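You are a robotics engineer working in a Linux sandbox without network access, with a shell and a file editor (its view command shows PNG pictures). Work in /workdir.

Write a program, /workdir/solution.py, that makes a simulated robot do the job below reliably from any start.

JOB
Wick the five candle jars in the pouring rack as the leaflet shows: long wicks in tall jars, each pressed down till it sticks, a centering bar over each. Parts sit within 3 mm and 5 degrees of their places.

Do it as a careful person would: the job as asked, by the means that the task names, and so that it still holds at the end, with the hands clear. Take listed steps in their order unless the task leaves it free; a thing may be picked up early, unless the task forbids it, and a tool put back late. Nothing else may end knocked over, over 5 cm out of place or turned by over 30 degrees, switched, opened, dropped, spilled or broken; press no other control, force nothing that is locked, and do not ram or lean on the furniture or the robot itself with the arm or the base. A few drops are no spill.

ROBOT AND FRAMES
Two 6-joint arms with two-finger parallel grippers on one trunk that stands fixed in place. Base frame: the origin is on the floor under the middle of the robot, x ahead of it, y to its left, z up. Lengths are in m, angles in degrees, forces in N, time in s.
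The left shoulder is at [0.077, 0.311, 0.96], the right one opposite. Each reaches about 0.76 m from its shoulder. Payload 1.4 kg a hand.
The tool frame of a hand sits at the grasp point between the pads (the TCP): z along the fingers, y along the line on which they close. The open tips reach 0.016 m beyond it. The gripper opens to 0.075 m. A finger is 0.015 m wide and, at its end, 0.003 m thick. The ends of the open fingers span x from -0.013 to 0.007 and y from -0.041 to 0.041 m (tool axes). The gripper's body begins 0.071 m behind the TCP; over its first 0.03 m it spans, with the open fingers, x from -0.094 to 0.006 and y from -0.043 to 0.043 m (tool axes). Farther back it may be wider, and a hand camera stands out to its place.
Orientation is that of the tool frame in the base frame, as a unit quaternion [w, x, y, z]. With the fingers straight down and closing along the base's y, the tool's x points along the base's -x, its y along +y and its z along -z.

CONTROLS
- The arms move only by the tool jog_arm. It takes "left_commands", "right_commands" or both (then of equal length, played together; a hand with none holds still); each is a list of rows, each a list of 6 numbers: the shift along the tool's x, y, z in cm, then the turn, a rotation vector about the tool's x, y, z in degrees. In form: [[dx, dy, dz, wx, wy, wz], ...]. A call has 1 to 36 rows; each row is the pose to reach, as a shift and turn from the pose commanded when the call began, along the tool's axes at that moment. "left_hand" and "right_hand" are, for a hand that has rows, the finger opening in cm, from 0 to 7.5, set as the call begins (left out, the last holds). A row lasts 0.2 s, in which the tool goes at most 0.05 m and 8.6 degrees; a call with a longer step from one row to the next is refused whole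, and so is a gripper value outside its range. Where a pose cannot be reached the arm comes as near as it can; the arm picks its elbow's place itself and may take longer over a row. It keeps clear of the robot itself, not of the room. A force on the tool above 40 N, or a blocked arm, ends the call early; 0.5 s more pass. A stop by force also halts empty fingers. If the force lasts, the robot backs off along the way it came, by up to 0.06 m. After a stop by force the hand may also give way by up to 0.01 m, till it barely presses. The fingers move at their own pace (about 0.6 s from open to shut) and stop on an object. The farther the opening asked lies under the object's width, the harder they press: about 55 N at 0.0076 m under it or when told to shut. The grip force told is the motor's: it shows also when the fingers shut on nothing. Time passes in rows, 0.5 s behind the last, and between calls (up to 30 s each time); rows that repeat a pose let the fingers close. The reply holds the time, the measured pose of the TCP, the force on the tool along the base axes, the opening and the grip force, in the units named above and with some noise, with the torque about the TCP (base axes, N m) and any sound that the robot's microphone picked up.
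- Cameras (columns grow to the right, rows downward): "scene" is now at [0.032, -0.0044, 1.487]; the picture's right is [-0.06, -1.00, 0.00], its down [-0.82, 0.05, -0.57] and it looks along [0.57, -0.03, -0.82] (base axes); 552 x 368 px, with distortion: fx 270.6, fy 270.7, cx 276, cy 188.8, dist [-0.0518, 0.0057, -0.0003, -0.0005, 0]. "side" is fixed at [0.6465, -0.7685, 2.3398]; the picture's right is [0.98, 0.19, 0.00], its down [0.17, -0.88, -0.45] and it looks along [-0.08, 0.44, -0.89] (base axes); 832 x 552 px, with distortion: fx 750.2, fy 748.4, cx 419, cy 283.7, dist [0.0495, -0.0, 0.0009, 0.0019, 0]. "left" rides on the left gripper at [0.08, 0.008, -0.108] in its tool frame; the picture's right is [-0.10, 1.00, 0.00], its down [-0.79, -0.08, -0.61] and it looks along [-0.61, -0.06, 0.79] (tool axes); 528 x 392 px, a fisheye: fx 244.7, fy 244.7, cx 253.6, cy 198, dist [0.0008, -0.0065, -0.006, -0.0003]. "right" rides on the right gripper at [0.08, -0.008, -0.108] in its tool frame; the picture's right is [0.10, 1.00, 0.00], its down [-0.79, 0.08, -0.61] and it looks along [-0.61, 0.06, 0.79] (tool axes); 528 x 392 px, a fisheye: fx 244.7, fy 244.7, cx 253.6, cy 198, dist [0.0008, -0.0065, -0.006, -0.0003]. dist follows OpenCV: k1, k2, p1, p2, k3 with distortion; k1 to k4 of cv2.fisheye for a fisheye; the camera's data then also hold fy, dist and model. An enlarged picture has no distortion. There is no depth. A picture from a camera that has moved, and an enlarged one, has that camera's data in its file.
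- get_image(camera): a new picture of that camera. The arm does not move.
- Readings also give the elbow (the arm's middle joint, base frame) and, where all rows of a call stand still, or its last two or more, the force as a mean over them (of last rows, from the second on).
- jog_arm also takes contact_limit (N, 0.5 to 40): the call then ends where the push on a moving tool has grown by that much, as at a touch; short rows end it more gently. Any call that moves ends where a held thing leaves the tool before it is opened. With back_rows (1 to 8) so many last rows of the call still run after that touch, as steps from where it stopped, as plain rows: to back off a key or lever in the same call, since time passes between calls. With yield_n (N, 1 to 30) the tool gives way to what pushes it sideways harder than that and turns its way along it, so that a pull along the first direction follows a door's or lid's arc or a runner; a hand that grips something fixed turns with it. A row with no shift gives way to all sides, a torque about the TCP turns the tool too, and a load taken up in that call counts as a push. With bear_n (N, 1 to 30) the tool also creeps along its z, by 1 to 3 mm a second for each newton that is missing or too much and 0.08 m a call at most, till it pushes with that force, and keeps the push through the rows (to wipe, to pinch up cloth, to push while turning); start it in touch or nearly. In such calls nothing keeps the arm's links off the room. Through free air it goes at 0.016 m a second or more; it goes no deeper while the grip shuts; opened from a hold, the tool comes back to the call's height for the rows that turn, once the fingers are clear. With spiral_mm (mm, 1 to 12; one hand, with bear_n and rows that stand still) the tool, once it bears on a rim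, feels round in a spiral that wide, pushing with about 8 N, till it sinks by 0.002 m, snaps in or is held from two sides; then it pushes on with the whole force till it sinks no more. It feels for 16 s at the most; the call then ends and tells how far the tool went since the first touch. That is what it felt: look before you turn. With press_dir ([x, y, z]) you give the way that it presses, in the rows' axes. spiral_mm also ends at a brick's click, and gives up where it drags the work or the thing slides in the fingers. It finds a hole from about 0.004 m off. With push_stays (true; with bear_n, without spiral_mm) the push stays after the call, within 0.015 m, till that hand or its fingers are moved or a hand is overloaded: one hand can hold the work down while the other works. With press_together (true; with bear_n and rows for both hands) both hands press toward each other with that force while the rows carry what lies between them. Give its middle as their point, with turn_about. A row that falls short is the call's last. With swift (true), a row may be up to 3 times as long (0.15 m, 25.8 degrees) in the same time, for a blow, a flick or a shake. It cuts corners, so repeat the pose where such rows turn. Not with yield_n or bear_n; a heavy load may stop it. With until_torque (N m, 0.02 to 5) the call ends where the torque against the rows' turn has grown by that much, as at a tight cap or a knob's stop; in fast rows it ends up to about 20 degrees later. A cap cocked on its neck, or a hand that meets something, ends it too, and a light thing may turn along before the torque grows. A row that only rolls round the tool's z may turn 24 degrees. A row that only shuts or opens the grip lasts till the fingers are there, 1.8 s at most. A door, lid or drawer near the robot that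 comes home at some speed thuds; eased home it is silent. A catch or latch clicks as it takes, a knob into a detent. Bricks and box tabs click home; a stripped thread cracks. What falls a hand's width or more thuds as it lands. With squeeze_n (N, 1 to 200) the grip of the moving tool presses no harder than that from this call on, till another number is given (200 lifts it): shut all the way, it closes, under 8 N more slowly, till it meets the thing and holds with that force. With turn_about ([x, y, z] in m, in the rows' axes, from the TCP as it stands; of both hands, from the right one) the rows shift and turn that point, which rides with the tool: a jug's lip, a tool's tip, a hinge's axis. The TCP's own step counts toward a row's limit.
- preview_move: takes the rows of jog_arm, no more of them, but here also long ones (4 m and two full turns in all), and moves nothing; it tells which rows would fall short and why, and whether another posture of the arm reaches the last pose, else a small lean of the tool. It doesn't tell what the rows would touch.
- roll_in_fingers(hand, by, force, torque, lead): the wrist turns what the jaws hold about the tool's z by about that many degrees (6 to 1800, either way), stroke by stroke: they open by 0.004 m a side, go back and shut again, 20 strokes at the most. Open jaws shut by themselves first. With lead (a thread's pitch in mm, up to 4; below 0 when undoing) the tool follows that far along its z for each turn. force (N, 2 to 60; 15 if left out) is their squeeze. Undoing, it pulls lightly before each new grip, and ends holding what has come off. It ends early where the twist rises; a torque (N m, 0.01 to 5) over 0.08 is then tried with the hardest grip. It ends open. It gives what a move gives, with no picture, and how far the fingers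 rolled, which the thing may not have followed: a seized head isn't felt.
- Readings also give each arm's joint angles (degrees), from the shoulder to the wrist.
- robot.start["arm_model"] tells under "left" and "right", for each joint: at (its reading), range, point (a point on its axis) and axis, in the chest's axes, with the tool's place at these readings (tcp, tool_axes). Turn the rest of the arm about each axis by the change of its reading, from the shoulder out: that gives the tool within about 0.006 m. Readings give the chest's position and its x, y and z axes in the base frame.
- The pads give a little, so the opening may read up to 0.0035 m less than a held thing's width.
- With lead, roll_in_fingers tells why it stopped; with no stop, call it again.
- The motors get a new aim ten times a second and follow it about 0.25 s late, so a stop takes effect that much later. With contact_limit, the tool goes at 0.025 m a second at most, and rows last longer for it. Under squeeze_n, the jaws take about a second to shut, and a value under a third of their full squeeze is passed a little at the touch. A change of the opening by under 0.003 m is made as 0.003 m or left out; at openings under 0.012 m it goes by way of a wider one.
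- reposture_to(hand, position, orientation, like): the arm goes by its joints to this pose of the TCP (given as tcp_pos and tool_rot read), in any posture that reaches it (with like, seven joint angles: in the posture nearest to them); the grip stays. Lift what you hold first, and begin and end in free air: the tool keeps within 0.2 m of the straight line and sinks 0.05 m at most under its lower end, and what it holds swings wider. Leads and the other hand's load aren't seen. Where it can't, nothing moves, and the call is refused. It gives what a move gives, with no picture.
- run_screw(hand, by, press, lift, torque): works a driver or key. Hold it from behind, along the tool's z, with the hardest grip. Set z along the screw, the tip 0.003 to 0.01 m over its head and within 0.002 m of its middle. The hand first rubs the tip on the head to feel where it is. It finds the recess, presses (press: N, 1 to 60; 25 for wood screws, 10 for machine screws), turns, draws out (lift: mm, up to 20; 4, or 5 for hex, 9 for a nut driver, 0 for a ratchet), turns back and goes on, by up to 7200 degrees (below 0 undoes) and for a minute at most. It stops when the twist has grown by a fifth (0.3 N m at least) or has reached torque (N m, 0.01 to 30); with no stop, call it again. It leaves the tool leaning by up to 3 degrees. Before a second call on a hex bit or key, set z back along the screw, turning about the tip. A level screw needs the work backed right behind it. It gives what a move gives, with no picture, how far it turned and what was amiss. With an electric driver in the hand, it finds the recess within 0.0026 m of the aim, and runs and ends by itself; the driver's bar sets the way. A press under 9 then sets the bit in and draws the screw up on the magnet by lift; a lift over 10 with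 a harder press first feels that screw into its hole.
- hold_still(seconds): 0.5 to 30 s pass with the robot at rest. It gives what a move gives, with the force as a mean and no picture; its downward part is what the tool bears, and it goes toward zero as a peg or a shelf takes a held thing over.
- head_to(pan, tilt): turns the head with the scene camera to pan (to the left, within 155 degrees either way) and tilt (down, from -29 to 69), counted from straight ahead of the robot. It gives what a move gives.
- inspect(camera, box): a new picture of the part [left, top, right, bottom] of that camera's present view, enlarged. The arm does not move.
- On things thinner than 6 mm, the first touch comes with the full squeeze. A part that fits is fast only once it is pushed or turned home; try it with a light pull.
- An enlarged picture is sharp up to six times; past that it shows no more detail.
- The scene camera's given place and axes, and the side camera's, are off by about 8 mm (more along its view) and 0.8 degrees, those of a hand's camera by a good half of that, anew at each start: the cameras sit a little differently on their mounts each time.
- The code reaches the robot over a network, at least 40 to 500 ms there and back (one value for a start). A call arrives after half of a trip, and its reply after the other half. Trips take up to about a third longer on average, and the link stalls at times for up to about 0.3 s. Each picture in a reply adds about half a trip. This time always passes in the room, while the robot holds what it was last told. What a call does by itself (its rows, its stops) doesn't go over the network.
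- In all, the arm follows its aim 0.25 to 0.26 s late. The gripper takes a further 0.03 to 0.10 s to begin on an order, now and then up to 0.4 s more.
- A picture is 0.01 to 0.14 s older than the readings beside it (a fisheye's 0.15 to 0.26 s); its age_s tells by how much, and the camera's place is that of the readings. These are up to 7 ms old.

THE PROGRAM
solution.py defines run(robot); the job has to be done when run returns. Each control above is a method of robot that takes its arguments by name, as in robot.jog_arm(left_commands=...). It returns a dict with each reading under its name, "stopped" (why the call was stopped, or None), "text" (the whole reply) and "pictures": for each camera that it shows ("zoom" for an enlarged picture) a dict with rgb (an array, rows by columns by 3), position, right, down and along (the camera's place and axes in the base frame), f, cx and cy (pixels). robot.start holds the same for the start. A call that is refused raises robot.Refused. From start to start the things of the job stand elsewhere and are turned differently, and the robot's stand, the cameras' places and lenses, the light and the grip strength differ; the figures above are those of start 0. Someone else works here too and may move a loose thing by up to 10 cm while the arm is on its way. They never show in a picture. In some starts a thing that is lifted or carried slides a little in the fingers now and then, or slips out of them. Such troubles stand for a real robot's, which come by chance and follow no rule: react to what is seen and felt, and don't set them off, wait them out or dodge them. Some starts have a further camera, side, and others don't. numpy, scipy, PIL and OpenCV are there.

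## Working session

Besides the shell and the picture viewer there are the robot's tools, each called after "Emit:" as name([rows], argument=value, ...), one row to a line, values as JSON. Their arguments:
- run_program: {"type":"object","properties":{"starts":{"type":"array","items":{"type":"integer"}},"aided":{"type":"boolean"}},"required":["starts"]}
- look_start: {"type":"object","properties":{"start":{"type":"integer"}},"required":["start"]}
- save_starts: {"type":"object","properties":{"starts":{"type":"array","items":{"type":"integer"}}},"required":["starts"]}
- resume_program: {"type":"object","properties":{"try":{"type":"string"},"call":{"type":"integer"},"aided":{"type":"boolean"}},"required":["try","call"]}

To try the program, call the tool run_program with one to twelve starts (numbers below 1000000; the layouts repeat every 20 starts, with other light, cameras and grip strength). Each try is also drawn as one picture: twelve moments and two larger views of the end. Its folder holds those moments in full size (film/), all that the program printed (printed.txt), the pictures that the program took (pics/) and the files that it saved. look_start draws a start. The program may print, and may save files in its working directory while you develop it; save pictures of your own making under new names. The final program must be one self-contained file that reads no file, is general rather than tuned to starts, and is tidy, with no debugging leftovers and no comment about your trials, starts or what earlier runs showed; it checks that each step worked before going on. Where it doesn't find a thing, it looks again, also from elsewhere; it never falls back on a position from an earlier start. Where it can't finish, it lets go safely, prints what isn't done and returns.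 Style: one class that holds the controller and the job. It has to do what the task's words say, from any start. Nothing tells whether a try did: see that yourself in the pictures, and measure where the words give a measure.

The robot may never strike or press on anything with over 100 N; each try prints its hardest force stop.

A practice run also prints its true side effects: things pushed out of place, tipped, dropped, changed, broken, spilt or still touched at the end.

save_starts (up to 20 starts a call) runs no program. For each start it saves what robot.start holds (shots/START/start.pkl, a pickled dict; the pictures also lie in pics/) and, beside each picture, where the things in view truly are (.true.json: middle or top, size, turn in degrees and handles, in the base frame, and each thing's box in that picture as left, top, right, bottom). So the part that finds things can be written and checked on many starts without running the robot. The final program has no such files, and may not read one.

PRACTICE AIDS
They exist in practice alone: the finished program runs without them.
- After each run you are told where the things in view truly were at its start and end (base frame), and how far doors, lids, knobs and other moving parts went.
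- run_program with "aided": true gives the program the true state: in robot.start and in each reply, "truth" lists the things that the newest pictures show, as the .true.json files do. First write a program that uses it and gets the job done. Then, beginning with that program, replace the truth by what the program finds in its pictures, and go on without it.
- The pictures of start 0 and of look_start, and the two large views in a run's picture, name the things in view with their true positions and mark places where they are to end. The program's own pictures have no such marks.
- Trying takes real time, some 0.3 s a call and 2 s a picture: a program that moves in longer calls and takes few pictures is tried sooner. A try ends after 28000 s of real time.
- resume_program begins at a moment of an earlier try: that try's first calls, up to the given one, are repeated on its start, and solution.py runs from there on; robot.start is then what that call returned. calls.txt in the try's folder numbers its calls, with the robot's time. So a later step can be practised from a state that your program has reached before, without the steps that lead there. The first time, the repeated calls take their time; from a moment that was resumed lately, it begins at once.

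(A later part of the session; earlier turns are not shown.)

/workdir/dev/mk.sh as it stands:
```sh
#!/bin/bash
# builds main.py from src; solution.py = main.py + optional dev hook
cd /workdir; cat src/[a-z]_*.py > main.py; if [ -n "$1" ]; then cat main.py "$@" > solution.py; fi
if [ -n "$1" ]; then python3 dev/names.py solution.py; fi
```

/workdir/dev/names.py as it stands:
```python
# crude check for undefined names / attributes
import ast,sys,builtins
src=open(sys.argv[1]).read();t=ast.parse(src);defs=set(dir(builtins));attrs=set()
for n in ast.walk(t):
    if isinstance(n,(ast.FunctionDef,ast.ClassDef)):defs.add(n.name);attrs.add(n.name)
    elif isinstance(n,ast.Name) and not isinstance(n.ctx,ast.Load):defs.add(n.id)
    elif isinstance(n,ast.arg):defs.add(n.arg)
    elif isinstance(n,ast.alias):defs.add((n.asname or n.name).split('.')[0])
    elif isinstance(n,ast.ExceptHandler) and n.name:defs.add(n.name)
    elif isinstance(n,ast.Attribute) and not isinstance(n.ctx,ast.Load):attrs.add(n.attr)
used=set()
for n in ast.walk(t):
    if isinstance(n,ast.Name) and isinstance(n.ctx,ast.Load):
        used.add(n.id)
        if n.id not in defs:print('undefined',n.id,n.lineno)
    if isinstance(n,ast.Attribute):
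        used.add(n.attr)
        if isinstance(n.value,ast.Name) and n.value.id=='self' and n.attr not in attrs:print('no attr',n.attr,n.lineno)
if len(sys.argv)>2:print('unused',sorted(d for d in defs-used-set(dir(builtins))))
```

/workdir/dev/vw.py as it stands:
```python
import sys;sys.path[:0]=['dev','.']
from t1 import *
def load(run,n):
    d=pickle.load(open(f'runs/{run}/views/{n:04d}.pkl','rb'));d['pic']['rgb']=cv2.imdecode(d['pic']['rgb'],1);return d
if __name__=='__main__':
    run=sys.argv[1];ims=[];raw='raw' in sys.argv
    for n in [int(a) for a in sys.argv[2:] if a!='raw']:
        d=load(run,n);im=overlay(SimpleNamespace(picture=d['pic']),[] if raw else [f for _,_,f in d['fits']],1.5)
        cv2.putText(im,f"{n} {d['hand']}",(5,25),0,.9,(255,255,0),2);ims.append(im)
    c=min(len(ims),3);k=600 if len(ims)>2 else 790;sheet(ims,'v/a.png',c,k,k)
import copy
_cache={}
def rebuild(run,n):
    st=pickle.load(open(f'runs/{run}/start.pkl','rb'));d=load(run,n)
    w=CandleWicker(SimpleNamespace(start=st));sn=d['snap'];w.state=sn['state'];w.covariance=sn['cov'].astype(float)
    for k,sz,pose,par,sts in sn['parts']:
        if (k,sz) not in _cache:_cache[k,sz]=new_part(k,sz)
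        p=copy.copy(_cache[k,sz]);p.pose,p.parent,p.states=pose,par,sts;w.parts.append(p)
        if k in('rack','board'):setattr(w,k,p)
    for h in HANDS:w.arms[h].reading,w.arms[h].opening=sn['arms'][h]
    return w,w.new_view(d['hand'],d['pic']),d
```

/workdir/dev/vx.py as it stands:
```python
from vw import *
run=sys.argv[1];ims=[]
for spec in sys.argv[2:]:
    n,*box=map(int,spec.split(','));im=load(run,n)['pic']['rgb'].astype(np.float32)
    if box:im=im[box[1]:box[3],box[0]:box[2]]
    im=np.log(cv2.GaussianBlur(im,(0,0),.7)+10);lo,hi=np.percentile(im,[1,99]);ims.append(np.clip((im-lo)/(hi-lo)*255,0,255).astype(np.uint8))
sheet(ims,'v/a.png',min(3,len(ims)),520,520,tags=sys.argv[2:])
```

```bash
cd /workdir && sed -n 1123,1330p runs/011_start11/out.txt | cut -c1-190
```

```text
===== bar 1
move right 2.1331965070133627 0.066 False (367.7 -273.7 767.8) t140.0 y135.0 lean 40.000000000000014
  pick  bar [975s]
  travel right  [975s]
    jog right n35  t516 at (369.2 -272.4 814.5) lag (0.5 2.2 -0.4) (0.2 0.5 1.0) F (0.4 1.0 -0.5) w 0.075 
    view 178 right f957 grain 0.015
      bar: True q0.85/s3/v1.00 d (-0.9 -1.4 0.1) (0.0 0.1 -0.1) now (373.1 -281.4 750.1) t0.1 y-135.1
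    jog right n2  t517 at (368.1 -274.1 800.8) lag (1.2 1.1 1.3) (-0.0 -0.3 -0.0) F (1.5 0.7 -0.4) w 0.075 
      err (1.2 1.0 1.4) (-0.0 -0.3 -0.0) push trim (0.0 0.0 0.0)
    jog right n1  t518 at (367.0 -274.1 799.8) lag (1.1 1.9 0.4) (-0.0 -0.3 -0.0) F (0.3 1.2 1.1) w 0.075 
      err (0.1 1.0 0.4) (-0.0 -0.3 -0.0) push trim (-1.0 -0.8 0.0)
    view 179 right f951 grain 0.017
      bar: True q0.84/s1/v1.00 d (-0.0 0.1 0.0) (0.0 0.1 -0.1) now (373.1 -281.3 750.1) t0.2 y-135.1
    jog right n3  t519 at (368.2 -274.8 768.4) lag (2.3 1.0 0.5) (0.0 -0.7 0.1) F (-0.9 0.6 2.6) w 0.075 
      err (1.4 0.2 0.4) (0.0 -0.7 0.1) push trim (-1.0 -0.8 0.0)
    jog right n1  t520 at (365.6 -275.4 767.9) lag (0.4 0.5 -0.1) (-0.1 -0.4 0.2) F (-1.6 -0.7 1.2) w 0.075 
      err (-1.3 -0.4 -0.1) (-0.2 0.0 0.1) push trim (-1.7 -0.9 0.0)
    jog right n1  t520 at (365.6 -275.4 767.9) lag (-0.2 0.2 -0.1) (-0.1 -0.4 0.2) F (-1.1 -0.8 1.0) w 0.075 
      err (-1.3 -0.4 -0.1) (-0.2 0.0 0.1) push trim (-1.0 -0.7 0.0)
    jog right n1  t521 at (365.6 -276.1 768.0) lag (-0.8 -0.7 -0.0) (-0.1 -0.3 0.2) F (-0.1 -0.7 -0.1) w 0.075 
      err (-1.3 -1.1 0.0) (-0.1 0.1 0.1) push trim (-0.4 -0.4 0.0)
    jog right n1  t522 at (366.3 -275.2 768.2) lag (-1.2 -0.7 0.2) (-0.1 -0.3 0.2) F (-0.4 -0.4 0.3) w 0.075 
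      err (-0.6 -0.2 0.2) (-0.1 0.1 0.1) push trim (0.6 0.4 0.0)
    view 180 right f935 grain 0.020
      bar: True q0.87/s1/v1.00 d (0.0 0.1 0.0) (-0.1 0.0 -0.1) now (373.1 -281.2 750.2) t0.2 y-135.3
    jog right n1  t523 at (366.5 -275.2 767.9) lag (-1.0 -0.8 -0.1) (0.0 -0.4 0.3) F (-0.3 -0.8 -0.3) w 0.075 
      err (-0.4 -0.3 -0.1) (0.0 0.1 0.2) push trim (0.6 0.4 0.0)
    jog right n1 {'right_hand': 0, 'squeeze_n': 40} t524 at (367.0 -274.6 768.4) lag (-0.5 -0.2 0.3) (0.1 -0.5 -0.1) F (-1.4 -0.7 0.2) w 0.065 
    jog right n3  t525 at (364.9 -275.4 790.4) lag (-2.7 -1.2 -3.2) (-0.1 0.1 0.1) F (-0.5 -0.1 -1.1) w 0.065 
      err (-2.1 -0.8 -3.0) (-0.1 0.5 -0.0) push trim (0.6 0.4 0.0)
    view 181 right f934 grain 0.019
      bar: True q0.84/s1/v0.86 d (1.0 -0.3 -0.1) (0.0 -0.4 0.4) now (372.0 -282.3 772.4) t0.5 y-134.8
  insert right bar 1 [990s]
  travel right  [990s]
    jog right n6  t527 at (363.2 -275.1 892.0) lag (-1.9 0.3 -4.1) (-0.1 0.4 0.1) F (-1.6 -3.0 -1.7) w 0.065 
    jog right n32  t535 at (497.8 84.4 899.6) lag (1.7 -1.6 3.6) (0.2 -0.3 -0.4) F (-2.0 -1.6 -0.7) w 0.065 
    jog right n2  t536 at (496.9 83.6 885.4) lag (0.8 -2.4 0.7) (-0.0 -0.1 -0.4) F (3.0 2.7 0.3) w 0.065 
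    view 182 right f524 grain 0.021
      rack: True q0.65/s5/v0.07 q0.69/s0/v0.07 d (0.1 0.1 -0.1) (-0.1 -0.0 -0.0) now (490.5 20.5 750.4) t0.4 y-99.4
      tall jar: True q0.67/s4/v0.81 q0.69/s0/v0.82 d (-0.1 0.1 0.1) (-0.0 -0.0 -0.5) now (502.9 96.7 758.2) t0.5 y-114.6
      tall wick: True q0.84/s6/v0.33 d (1.8 0.4 -1.3) (-1.0 2.4 8.3) now (503.1 97.4 762.8) t0.2 y89.0
      bar: True q0.79/s1/v0.85 d (0.0 0.3 -0.1) (0.1 0.0 0.0) now (498.6 93.1 868.1) t0.3 y-9.5
  post_watch left   [1002s]
  travel left  [1002s]
    jog left n6  t538 at (341.8 180.4 965.9) lag (1.3 -1.6 1.4) (-0.5 -0.4 0.4) F (1.2 -1.3 0.2) w 0.0172 
    jog right n1  t539 at (500.4 85.6 877.4) lag (-1.4 -2.0 1.2) (0.1 -0.0 -0.1) F (-3.3 -2.9 0.3) w 0.065 
      err (-1.4 -2.0 1.2) (0.0 -0.0 -0.1) push trim (0.0 0.0 0.0)
    jog right n1  t540 at (502.9 88.1 878.3) lag (-0.0 -1.2 2.2) (0.3 -0.1 -0.1) F (-2.6 -1.3 -1.1) w 0.065 
      err (1.1 0.5 2.1) (0.3 -0.1 -0.1) push trim (1.1 1.6 0.0)
    view 183 right f520 grain 0.022
      rack: True q0.68/s3/v0.07 q0.68/s1/v0.07 d (0.0 0.0 0.0) (-0.0 -0.0 0.0) now (490.9 20.4 750.1) t0.4 y-99.4
      tall jar: True q0.73/s2/v0.83 q0.74/s0/v0.82 d (0.0 0.0 0.0) (-0.0 -0.0 -1.1) now (502.9 96.7 758.2) t0.5 y-111.0
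      tall wick: True q0.77/s0/v0.33 d (0.1 0.0 0.0) (0.0 -0.0 0.0) now (503.1 97.4 762.8) t0.2 y88.8
      bar: True q0.82/s2/v0.85 d (0.1 0.3 -0.1) (0.0 -0.0 0.0) now (504.4 97.8 859.6) t0.3 y-9.5
    view 184 left f870 grain 0.013
      rack: True q0.73/s2/v0.26 q0.73/s0/v0.26 d (-0.1 0.0 -0.0) (0.0 -0.0 0.0) now (490.8 20.3 750.0) t0.4 y-99.4
      tall jar: True q0.65/s26/v0.80 q0.76/s1/v0.80 d (-1.7 1.9 -0.3) (0.8 0.9 0.0) now (501.0 98.6 757.9) t1.2 y-110.1
      tall wick: True q0.74/s1/v0.30 q0.82/s1/v0.30 d (0.0 0.0 -0.1) (-0.0 -0.0 1.2) now (503.0 97.5 762.8) t0.2 y90.0
      bar: True q0.58/s25/v0.77 q0.75/s2/v0.74 d (0.9 -2.9 -0.0) (1.4 0.6 -1.9) now (505.3 94.8 859.6) t1.7 y-11.3
    jog right n1  t543 at (500.5 91.7 873.8) lag (-1.2 -0.7 1.4) (0.3 0.0 -0.2) F (-5.9 -4.9 -0.1) w 0.065 
      err (-0.1 0.9 1.3) (0.3 0.0 -0.2) push trim (1.1 1.6 0.0)
    jog right n1  t544 at (502.0 91.6 873.2) lag (0.2 -0.3 1.8) (0.3 -0.1 -0.2) F (-5.9 -4.0 -0.5) w 0.065 
      err (1.4 0.9 0.8) (0.2 -0.1 -0.2) push trim (1.2 1.1 -0.9)
    jog right n1  t544 at (501.8 91.8 873.7) lag (1.1 0.7 2.3) (0.3 -0.1 -0.2) F (-0.7 0.7 0.4) w 0.065 
      err (1.2 1.1 1.3) (0.3 -0.2 -0.2) push trim (0.1 0.4 -0.9)
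    jog right n1  t545 at (499.7 90.1 867.8) lag (-0.1 -0.1 -2.9) (-0.1 0.5 -0.1) F (2.0 0.3 0.1) w 0.065 
      err (-1.0 -0.6 -4.6) (-0.1 0.5 -0.1) push trim (-0.9 -0.5 -1.8)
    jog right n1  t546 at (499.9 90.1 870.7) lag (-0.4 -0.4 -3.3) (-0.1 0.5 -0.1) F (-1.0 -1.2 -0.1) w 0.065 
      err (-0.8 -0.6 -1.7) (-0.1 0.5 -0.1) push trim (-0.4 -0.2 1.4)
    jog right n1  t547 at (502.0 89.7 872.0) lag (1.3 -1.2 -3.1) (-0.2 0.3 -0.2) F (-5.7 -4.1 -0.3) w 0.065 
      err (1.3 -1.0 -0.4) (-0.1 0.0 -0.1) push trim (0.0 0.1 2.7)
    view 185 right f520 grain 0.023
      rack: True q0.59/s5/v0.08 q0.65/s0/v0.09 d (0.1 0.0 0.0) (-0.0 0.0 0.0) now (490.9 20.3 750.1) t0.4 y-99.3
      tall jar: True q0.64/s17/v0.82 q0.69/s1/v0.83 d (1.6 -0.8 -0.4) (-0.5 -0.4 -10.9) now (502.5 97.8 757.6) t0.7 y-120.3
      tall wick: True q0.75/s0/v0.27 q0.90/s2/v0.27 d (-0.5 -2.8 2.0) (1.7 0.0 -0.0) now (502.5 94.6 764.8) t1.6 y90.9
      bar: True q0.70/s22/v0.86 q0.81/s2/v0.85 d (-0.8 3.2 -0.2) (-1.1 -0.9 0.7) now (502.7 101.4 853.4) t1.6 y-8.6
    view 186 left f898 grain 0.013
      rack: True q0.76/s1/v0.24 d (-0.0 -0.0 0.0) (0.0 -0.0 0.0) now (490.9 20.2 750.1) t0.4 y-99.3
      tall jar: True q0.74/s4/v0.80 q0.79/s1/v0.80 d (-0.1 0.0 -0.1) (0.1 0.1 -0.1) now (502.4 97.9 757.6) t0.8 y-120.0
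      tall wick: None q0.56/s0/v0.17 d (0.0 0.0 0.0) (0.0 0.0 0.0) now (502.5 94.6 764.8) t1.6 y91.3
      bar: True q0.43/s10/v0.77 q0.73/s2/v0.74 d (-0.6 -3.5 0.1) (0.7 1.6 -1.2) now (502.0 97.8 853.5) t1.2 y-9.7
    jog right n1  t550 at (499.6 86.4 868.9) lag (-0.9 0.5 -6.4) (-0.7 0.5 -0.1) F (-3.0 -1.6 -1.0) w 0.065 
      err (-1.9 1.4 -3.7) (-0.6 0.2 -0.0) push trim (-1.0 0.9 2.7)
    jog right n1  t551 at (501.1 85.2 870.2) lag (-0.9 0.3 -7.7) (-0.5 0.5 0.2) F (-1.4 -0.6 -0.8) w 0.065 
      err (-0.4 0.2 -2.4) (-0.1 0.1 0.3) push trim (0.5 -0.2 5.3)
    jog right n1  t552 at (500.8 85.3 871.2) lag (-1.5 0.4 -8.3) (-0.5 0.5 0.1) F (0.3 0.8 0.1) w 0.065 
      err (-0.7 0.2 -1.4) (-0.0 0.1 0.2) push trim (0.7 -0.2 6.9)
    jog right n1  t552 at (501.2 85.2 871.8) lag (-1.5 0.4 -8.7) (-0.5 0.5 0.1) F (0.2 -0.9 -1.4) w 0.065 
      err (-0.3 0.1 -0.8) (-0.0 0.1 0.2) push trim (1.1 -0.3 7.9)
    jog right n2  t553 at (501.0 85.7 872.6) lag (-1.7 0.9 -4.8) (-0.3 0.3 0.2) F (4.3 3.9 0.3) w 0.065 
      err (-0.5 0.6 3.0) (0.1 -0.1 0.3) push 0.0 trim (1.1 -0.3 7.9)
    jog right n5  t555 at (497.2 81.2 869.4) lag (-0.9 1.8 1.7) (0.3 -0.4 0.4) F (-0.6 -0.3 -0.9) w 0.065 
      err (-4.4 -3.9 -3.2) (-1.0 0.9 0.2) push 2.0 trim (1.3 -0.6 7.9)
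    view 187 right f532 grain 0.022
      rack: True q0.48/s14/v0.07 q0.65/s1/v0.08 d (1.0 -1.2 0.7) (-0.8 0.1 -0.3) now (491.9 19.0 750.9) t1.2 y-99.6
      tall jar: True q0.61/s10/v0.82 q0.70/s1/v0.82 d (0.1 -0.0 -0.0) (0.0 -0.0 0.3) now (502.5 97.8 757.6) t0.8 y-119.5
      tall wick: None q0.88/s1/v0.19 d (0.0 0.0 0.0) (0.0 0.0 0.0) now (502.5 94.6 764.8) t1.6 y91.1
      bar: True q0.65/s39/v0.88 q0.82/s3/v0.84 d (0.4 3.6 -0.2) (-0.6 -1.1 2.7) now (496.9 91.9 850.2) t2.0 y-6.4
    view 188 left f910 grain 0.013
      rack: True q0.74/s4/v0.23 q0.74/s0/v0.24 d (0.2 0.4 -1.2) (0.7 -0.2 0.1) now (490.8 20.0 749.9) t0.5 y-99.4
      tall jar: True q0.73/s3/v0.81 q0.76/s1/v0.80 d (-0.1 -0.0 -0.0) (0.0 -0.0 1.3) now (502.4 97.9 757.6) t0.8 y-116.9
      tall wick: None q0.30/s1/v0.19 d (0.0 0.0 0.0) (0.0 0.0 0.0) now (502.5 94.6 764.8) t1.6 y91.5
      bar: True q0.67/s20/v0.77 q0.72/s3/v0.76 d (-0.2 -2.5 0.8) (-0.0 -0.2 -1.0) now (496.6 89.4 851.0) t1.9 y-7.4
    jog right n4  t559 at (500.9 84.6 870.0) lag (-2.0 1.4 -3.4) (-0.3 -0.1 0.2) F (2.0 1.2 -0.2) w 0.065 
      err (-0.6 0.9 4.4) (0.1 -0.5 0.2) push 0.0 trim (1.3 -0.6 7.9)
    jog right n4  t560 at (497.4 80.8 868.2) lag (-1.0 3.4 3.1) (0.3 -0.7 0.3) F (-2.0 -1.3 -0.4) w 0.065 
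      err (-4.1 -2.7 -1.8) (-1.0 0.7 0.0) push 2.0 trim (1.6 -0.9 7.9)
    view 189 right f532 grain 0.022
      rack: True q0.68/s1/v0.07 q0.67/s0/v0.07 d (-0.0 -0.0 0.0) (-0.0 -0.0 -0.0) now (490.9 20.1 750.1) t0.6 y-99.4
      tall jar: True q0.62/s6/v0.82 q0.70/s1/v0.81 d (0.1 0.0 0.0) (0.0 -0.0 0.2) now (502.5 97.9 757.6) t0.7 y-114.2
      tall wick: None q0.85/s1/v0.19 d (0.0 0.0 0.0) (0.0 0.0 0.0) now (502.5 94.6 764.7) t1.6 y91.5
      bar: True q0.78/s2/v0.86 d (0.0 0.0 -0.0) (-0.2 0.0 0.0) now (497.7 89.0 850.1) t2.0 y-9.3
    view 190 left f904 grain 0.013
      rack: True q0.74/s1/v0.24 q0.75/s0/v0.24 d (0.0 0.0 -0.0) (0.0 -0.0 0.0) now (490.8 20.0 750.0) t0.6 y-99.4
      tall jar: True q0.70/s2/v0.81 q0.73/s1/v0.81 d (-0.0 -0.0 -0.0) (-0.0 0.0 -0.1) now (502.4 97.9 757.5) t0.8 y-113.7
      tall wick: None q0.49/s1/v0.19 d (0.0 0.0 0.0) (0.0 0.0 0.0) now (502.4 94.6 764.7) t1.6 y91.7
      bar: True q0.65/s5/v0.77 q0.72/s2/v0.76 d (-0.0 -0.1 -0.1) (0.1 0.0 -0.0) now (497.7 89.0 850.0) t1.9 y-9.3
    jog right n4  t563 at (500.8 83.3 866.8) lag (-2.3 0.4 -3.8) (-0.5 0.3 0.2) F (2.2 0.4 0.4) w 0.065 
      err (-0.7 -0.5 4.2) (-0.1 0.1 0.2) push 0.0 trim (1.6 -0.9 7.9)
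    jog right n4  t565 at (498.4 80.7 864.5) lag (-0.1 3.1 2.6) (0.3 -0.4 0.4) F (0.5 0.9 0.5) w 0.065 
      err (-3.1 -2.9 -2.3) (-1.0 0.9 0.0) push 2.0 trim (1.8 -0.7 7.9)
    view 191 right f546 grain 0.023
      rack: True q0.64/s1/v0.07 q0.68/s0/v0.07 d (-0.1 -0.0 0.0) (-0.0 -0.0 -0.0) now (490.8 20.0 750.2) t0.6 y-99.5
      tall jar: True q0.68/s7/v0.82 q0.69/s0/v0.81 d (0.1 -0.0 0.0) (0.0 -0.1 0.4) now (502.5 97.8 757.6) t0.7 y-112.1
      tall wick: None q0.88/s0/v0.17 d (0.0 0.0 0.0) (0.0 0.0 0.0) now (502.4 94.6 764.7) t1.6 y91.5
      bar: True q0.76/s1/v0.88 d (0.0 0.0 0.0) (-0.1 -0.0 0.0) now (498.8 88.8 846.2) t2.1 y-9.3
    view 192 left f927 grain 0.013
      rack: True q0.74/s1/v0.23 q0.75/s0/v0.24 d (0.0 -0.0 0.0) (0.0 -0.0 0.0) now (490.7 20.0 750.2) t0.6 y-99.5
      tall jar: True q0.70/s2/v0.80 q0.76/s1/v0.80 d (-0.0 -0.0 -0.0) (-0.0 0.0 -0.2) now (502.5 97.8 757.5) t0.7 y-111.6
      tall wick: None q0.79/s5/v0.25 d (0.0 0.0 0.0) (0.0 0.0 0.0) now (502.4 94.6 764.7) t1.6 y91.6
      bar: True q0.66/s7/v0.77 q0.69/s1/v0.75 d (0.0 -0.4 0.2) (0.1 0.1 0.0) now (498.8 88.5 846.4) t2.0 y-9.3
    jog right n3  t568 at (501.5 83.9 857.4) lag (-1.8 0.4 -3.2) (-0.4 0.3 0.1) F (0.9 1.8 -0.6) w 0.065 
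      err (0.1 -0.3 4.7) (-0.1 0.0 -0.0) push 0.0 trim (1.8 -0.7 7.9)
    jog right n4  t569 at (498.6 79.8 855.3) lag (0.3 1.7 2.7) (0.2 -0.3 0.2) F (-6.4 -4.0 -0.1) w 0.065 
      err (-2.9 -4.3 -2.1) (-1.1 1.1 -0.2) push 2.0 trim (1.8 -0.6 7.9)
    view 193 right f574 grain 0.022
      rack: True q0.68/s2/v0.06 q0.71/s0/v0.06 d (-0.0 -0.0 -0.0) (-0.0 0.0 -0.0) now (490.7 20.0 750.2) t0.6 y-99.5
      tall jar: True q0.68/s9/v0.82 q0.70/s0/v0.82 d (0.1 -0.1 0.0) (0.0 -0.1 0.8) now (502.6 97.7 757.6) t0.6 y-110.1
      tall wick: None q0.86/s1/v0.21 d (0.0 0.0 0.0) (0.0 0.0 0.0) now (502.4 94.6 764.7) t1.6 y91.5
      bar: True q0.74/s2/v0.86 q0.83/s1/v0.81 d (-0.0 -0.0 -0.0) (-0.1 -0.0 0.0) now (498.7 88.0 837.4) t2.2 y-9.5
    view 194 left f967 grain 0.014
      rack: True q0.74/s1/v0.22 q0.75/s0/v0.23 d (0.0 -0.0 -0.0) (0.0 -0.0 0.0) now (490.6 20.0 750.2) t0.6 y-99.5
      tall jar: True q0.61/s2/v0.78 q0.68/s1/v0.78 d (-0.0 0.0 -0.1) (-0.0 0.0 -0.4) now (502.6 97.7 757.5) t0.6 y-110.5
      tall wick: True q0.77/s5/v0.29 d (0.3 2.7 -2.0) (-1.9 0.3 -2.8) now (502.7 97.3 762.7) t0.5 y88.8
      bar: True q0.63/s6/v0.68 q0.68/s1/v0.67 d (0.1 -0.3 0.2) (0.1 0.1 -0.1) now (498.8 87.7 837.6) t2.2 y-9.5
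    jog right n5  t573 at (504.0 88.0 855.8) lag (0.0 -1.0 3.4) (-0.0 0.0 -0.1) F (0.9 -0.5 1.1) w 0.065 
      err (1.9 -1.5 11.2) (0.4 -0.3 -0.2) push 0.0 trim (1.8 -0.6 7.9)
    jog right n3  t574 at (499.5 82.7 853.2) lag (1.4 -1.4 2.3) (-0.1 -0.4 -0.2) F (-2.0 -2.1 -0.3) w 0.065 
      err (-2.6 -6.8 -2.6) (-1.5 1.1 -0.5) push 2.0 trim (1.0 -0.1 7.9)
    view 195 right f564 grain 0.023
      rack: True q0.48/s17/v0.06 q0.66/s1/v0.06 d (-2.0 2.2 -0.5) (0.3 0.1 -0.0) now (488.7 22.2 749.7) t0.5 y-99.5
      tall jar: True q0.64/s17/v0.77 q0.70/s1/v0.79 d (-0.0 0.0 0.0) (-0.0 -0.0 0.9) now (502.5 97.8 757.5) t0.6 y-112.0
      tall wick: None q0.85/s1/v0.23 d (0.0 0.0 0.0) (0.0 0.0 0.0) now (502.7 97.3 762.7) t0.5 y89.1
      bar: True q0.73/s2/v0.86 q0.81/s1/v0.82 d (0.0 -0.0 -0.0) (-0.1 -0.0 0.0) now (501.4 89.1 834.5) t2.6 y-9.8
    view 196 left f985 grain 0.014
      rack: True q0.74/s9/v0.22 q0.77/s0/v0.23 d (0.2 -0.8 0.7) (-0.2 -0.1 0.1) now (490.2 20.6 749.8) t0.5 y-99.3
      tall jar: True q0.62/s6/v0.74 q0.71/s1/v0.75 d (-0.0 -0.0 -0.0) (-0.0 0.0 -0.9) now (502.5 97.8 757.5) t0.6 y-112.0
      tall wick: True q0.86/s1/v0.27 d (0.0 -0.0 -0.0) (-0.1 0.0 -0.7) now (502.8 97.3 762.6) t0.6 y88.4
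      bar: True q0.60/s9/v0.67 q0.69/s1/v0.66 d (-0.1 -0.6 0.2) (0.1 -0.0 -0.1) now (501.3 88.1 835.0) t2.5 y-10.0
    jog right n4  t577 at (504.7 88.1 850.1) lag (1.6 -1.8 1.7) (-0.3 -0.1 -0.2) F (-0.3 -0.3 0.1) w 0.065 
      err (2.5 -1.5 9.6) (-0.1 -0.3 -0.3) push 0.0 trim (1.0 -0.1 7.9)
    jog right n4  t578 at (498.3 83.1 845.8) lag (1.2 -1.8 0.5) (-0.2 -0.2 -0.3) F (-2.0 -2.8 -1.3) w 0.065 
      err (-4.0 -6.7 -4.3) (-1.6 1.3 -0.5) push 2.0 trim (0.0 0.6 7.9)
    view 197 right f564 grain 0.023
      rack: None q0.74/s1/v0.05 d (0.0 0.0 0.0) (0.0 0.0 0.0) now (490.3 20.2 750.1) t0.5 y-99.4
      tall jar: True q0.67/s2/v0.56 q0.67/s0/v0.56 d (0.0 -0.0 0.0) (0.0 -0.0 0.3) now (502.6 97.7 757.5) t0.6 y-110.4
      tall wick: None q0.86/s1/v0.21 d (0.0 0.0 0.0) (0.0 0.0 0.0) now (502.8 97.3 762.6) t0.6 y88.2
      bar: True q0.77/s1/v0.87 d (-0.0 -0.0 -0.0) (-0.1 -0.0 0.0) now (498.3 90.3 827.5) t2.8 y-9.8
    view 198 left f992 grain 0.014
      rack: True q0.75/s0/v0.22 q0.75/s0/v0.23 d (0.1 0.0 -0.0) (0.0 -0.0 0.0) now (490.3 20.2 750.1) t0.5 y-99.4
      tall jar: True q0.65/s5/v0.59 q0.67/s1/v0.59 d (0.0 0.0 0.0) (-0.1 0.1 -1.5) now (502.6 97.7 757.5) t0.6 y-112.1
      tall wick: True q0.83/s4/v0.26 d (0.0 0.0 0.1) (-0.1 0.0 0.0) now (502.8 97.3 762.7) t0.7 y88.5
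      bar: True q0.58/s6/v0.70 q0.69/s0/v0.67 d (-0.3 0.1 0.3) (2.0 -0.1 -0.6) now (498.0 90.5 827.8) t1.7 y-10.4
    jog right n4  t581 at (502.6 88.8 846.6) lag (-0.1 -2.2 2.1) (-0.3 0.3 -0.3) F (-1.9 -0.3 -0.2) w 0.065 
      err (-0.0 -1.4 10.1) (0.0 0.2 -0.2) push 0.0 trim (0.0 0.6 7.9)
    jog right n3  t583 at (497.4 84.0 843.0) lag (-0.2 -2.0 0.9) (0.0 0.1 -0.0) F (0.8 -0.8 1.3) w 0.065 
      err (-5.3 -6.3 -3.6) (-1.3 1.6 -0.2) push 2.0 trim (0.0 1.1 7.9)
    view 199 right f564 grain 0.023
      rack: None q0.74/s4/v0.05 d (0.0 0.0 0.0) (0.0 0.0 0.0) now (490.3 20.2 750.0) t0.4 y-99.3
      tall jar: True q0.58/s2/v0.52 q0.67/s1/v0.53 d (0.0 0.0 0.0) (-0.0 -0.0 -0.3) now (502.5 97.7 757.4) t0.6 y-111.8
      tall wick: None q0.81/s1/v0.23 d (0.0 0.0 0.0) (0.0 0.0 0.0) now (502.8 97.4 762.7) t0.7 y88.5
      bar: True q0.77/s17/v0.85 q0.82/s1/v0.82 d (0.4 -0.5 -0.1) (-1.6 0.1 0.3) now (497.7 90.1 824.6) t3.9 y-9.3
    view 200 left f992 grain 0.015
      rack: True q0.76/s0/v0.22 d (0.0 -0.0 -0.0) (0.0 -0.0 0.0) now (490.3 20.2 750.0) t0.4 y-99.3
      tall jar: True q0.63/s1/v0.52 q0.72/s1/v0.52 d (-0.0 0.0 0.0) (-0.0 0.0 -0.1) now (502.5 97.7 757.4) t0.6 y-111.0
      tall wick: True q0.88/s0/v0.26 d (0.0 -0.0 0.0) (-0.0 0.0 0.0) now (502.8 97.4 762.7) t0.7 y88.6
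      bar: True q0.61/s5/v0.68 q0.71/s0/v0.69 d (-0.1 -0.1 0.0) (0.3 -0.0 -0.0) now (497.7 90.0 824.6) t3.6 y-9.3
    jog right n4  t585 at (503.6 88.5 841.3) lag (6.5 2.5 10.1) (0.9 -2.0 -0.1) F (2.1 0.5 3.0) w 0.065 
      err (1.4 -1.7 4.8) (-0.5 -0.5 -0.2) push 2.0 trim (0.0 1.1 7.9)
    view 201 right f522 grain 0.024
      rack: None q0.63/s9/v0.05 d (0.0 0.0 0.0) (0.0 0.0 0.0) now (490.4 20.2 749.9) t0.3 y-99.3
      tall jar: True q0.35/s4/v0.54 q0.76/s11/v0.45 d (-0.6 -1.6 0.6) (-7.7 6.3 0.3) now (501.9 96.1 758.0) t10.3 y-109.4
      tall wick: None q0.27/s4/v0.19 d (0.0 0.0 0.0) (0.0 0.0 0.0) now (502.8 97.4 762.7) t0.8 y88.5
      bar: True q0.76/s4/v0.82 d (0.0 -0.1 0.0) (-0.3 0.0 0.0) now (504.6 95.6 823.3) t1.2 y-9.3
    view 202 left f992 grain 0.014
      rack: True q0.74/s0/v0.22 q0.75/s0/v0.22 d (0.0 0.0 -0.0) (0.0 -0.0 0.0) now (490.4 20.2 749.9) t0.3 y-99.3
      tall jar: True q0.50/s17/v0.50 q0.77/s3/v0.50 d (-1.2 2.0 2.9) (3.0 -0.7 -0.3) now (500.6 98.1 760.9) t7.7 y-109.5
      tall wick: None q0.15/s1/v0.17 d (0.0 0.0 0.0) (0.0 0.0 0.0) now (502.8 97.4 762.7) t0.8 y88.5
      bar: True q0.54/s5/v0.58 q0.57/s1/v0.60 d (0.3 0.0 0.6) (0.2 -0.0 -0.0) now (504.8 95.6 823.9) t1.0 y-9.3
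    jog right n6  t588 at (501.1 88.2 844.0) lag (-0.6 -2.7 -4.5) (-0.7 0.2 -0.1) F (-1.1 -0.9 -0.4) w 0.065 
      err (-1.1 -2.1 2.2) (-0.6 0.2 -0.0) push 0.2 trim (0.0 1.1 7.9)
  release right  [1121s]
    jog right n1 {'right_hand': 7.5} t590 at (501.2 88.3 843.9) lag (-0.5 -2.6 -4.6) (-0.7 0.2 -0.1) F (-2.8 -2.3 -0.7) w 0.075 
    jog right n5  t591 at (502.5 90.4 899.5) lag (1.3 0.7 2.8) (0.1 -0.4 0.1) F (3.3 2.0 0.0) w 0.075 
      err (1.3 2.2 10.5) (0.3 -0.6 0.2) push trim (0.0 1.1 7.9)
    view 203 right f719 grain 0.021
      rack: True q0.36/s2/v0.10 q0.70/s2/v0.09 d (1.0 1.2 3.1) (-0.4 -0.1 0.2) now (491.4 21.4 753.1) t0.7 y-99.1
      tall jar: False q0.36/s24/v0.44 q0.40/s11/v0.53 d (0.0 0.0 0.0) (0.0 0.0 0.0) now (500.7 98.1 760.9) t7.7 y-109.2
```

```bash
cd /workdir && export OMP_NUM_THREADS=1 && bash dev/mk.sh && python3 dev/vw.py 011_start11 180 182 183 184 185 186
```

```text
(no output)
```

View /workdir/v/a.png

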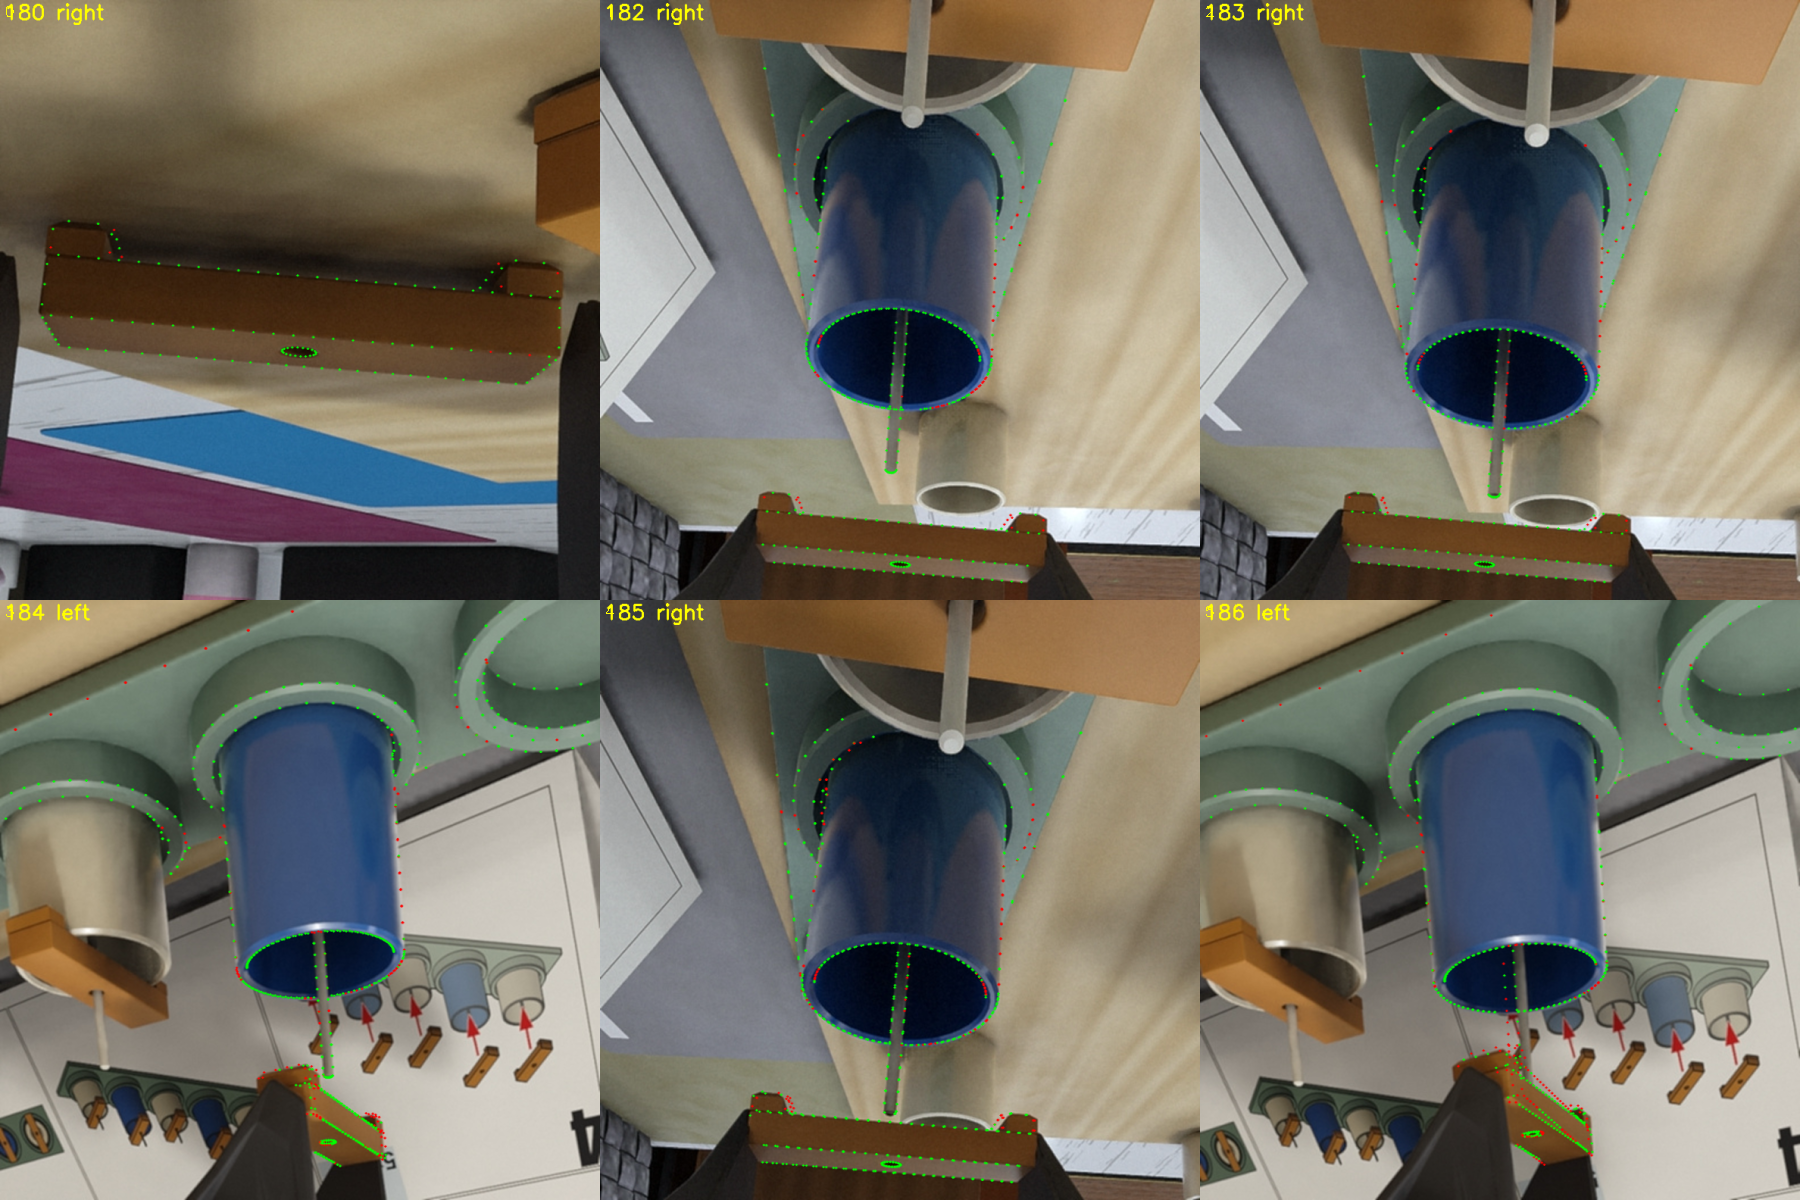

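```bash
cd /workdir && export OMP_NUM_THREADS=1 && python3 dev/vx.py 011_start11 180,10,170,150,310 180,390,210,528,350 181,10,170,170,330 179,0,100,528,428 184,0,240,170,410 184,200,380,350,528
```

```text
(no output)
```

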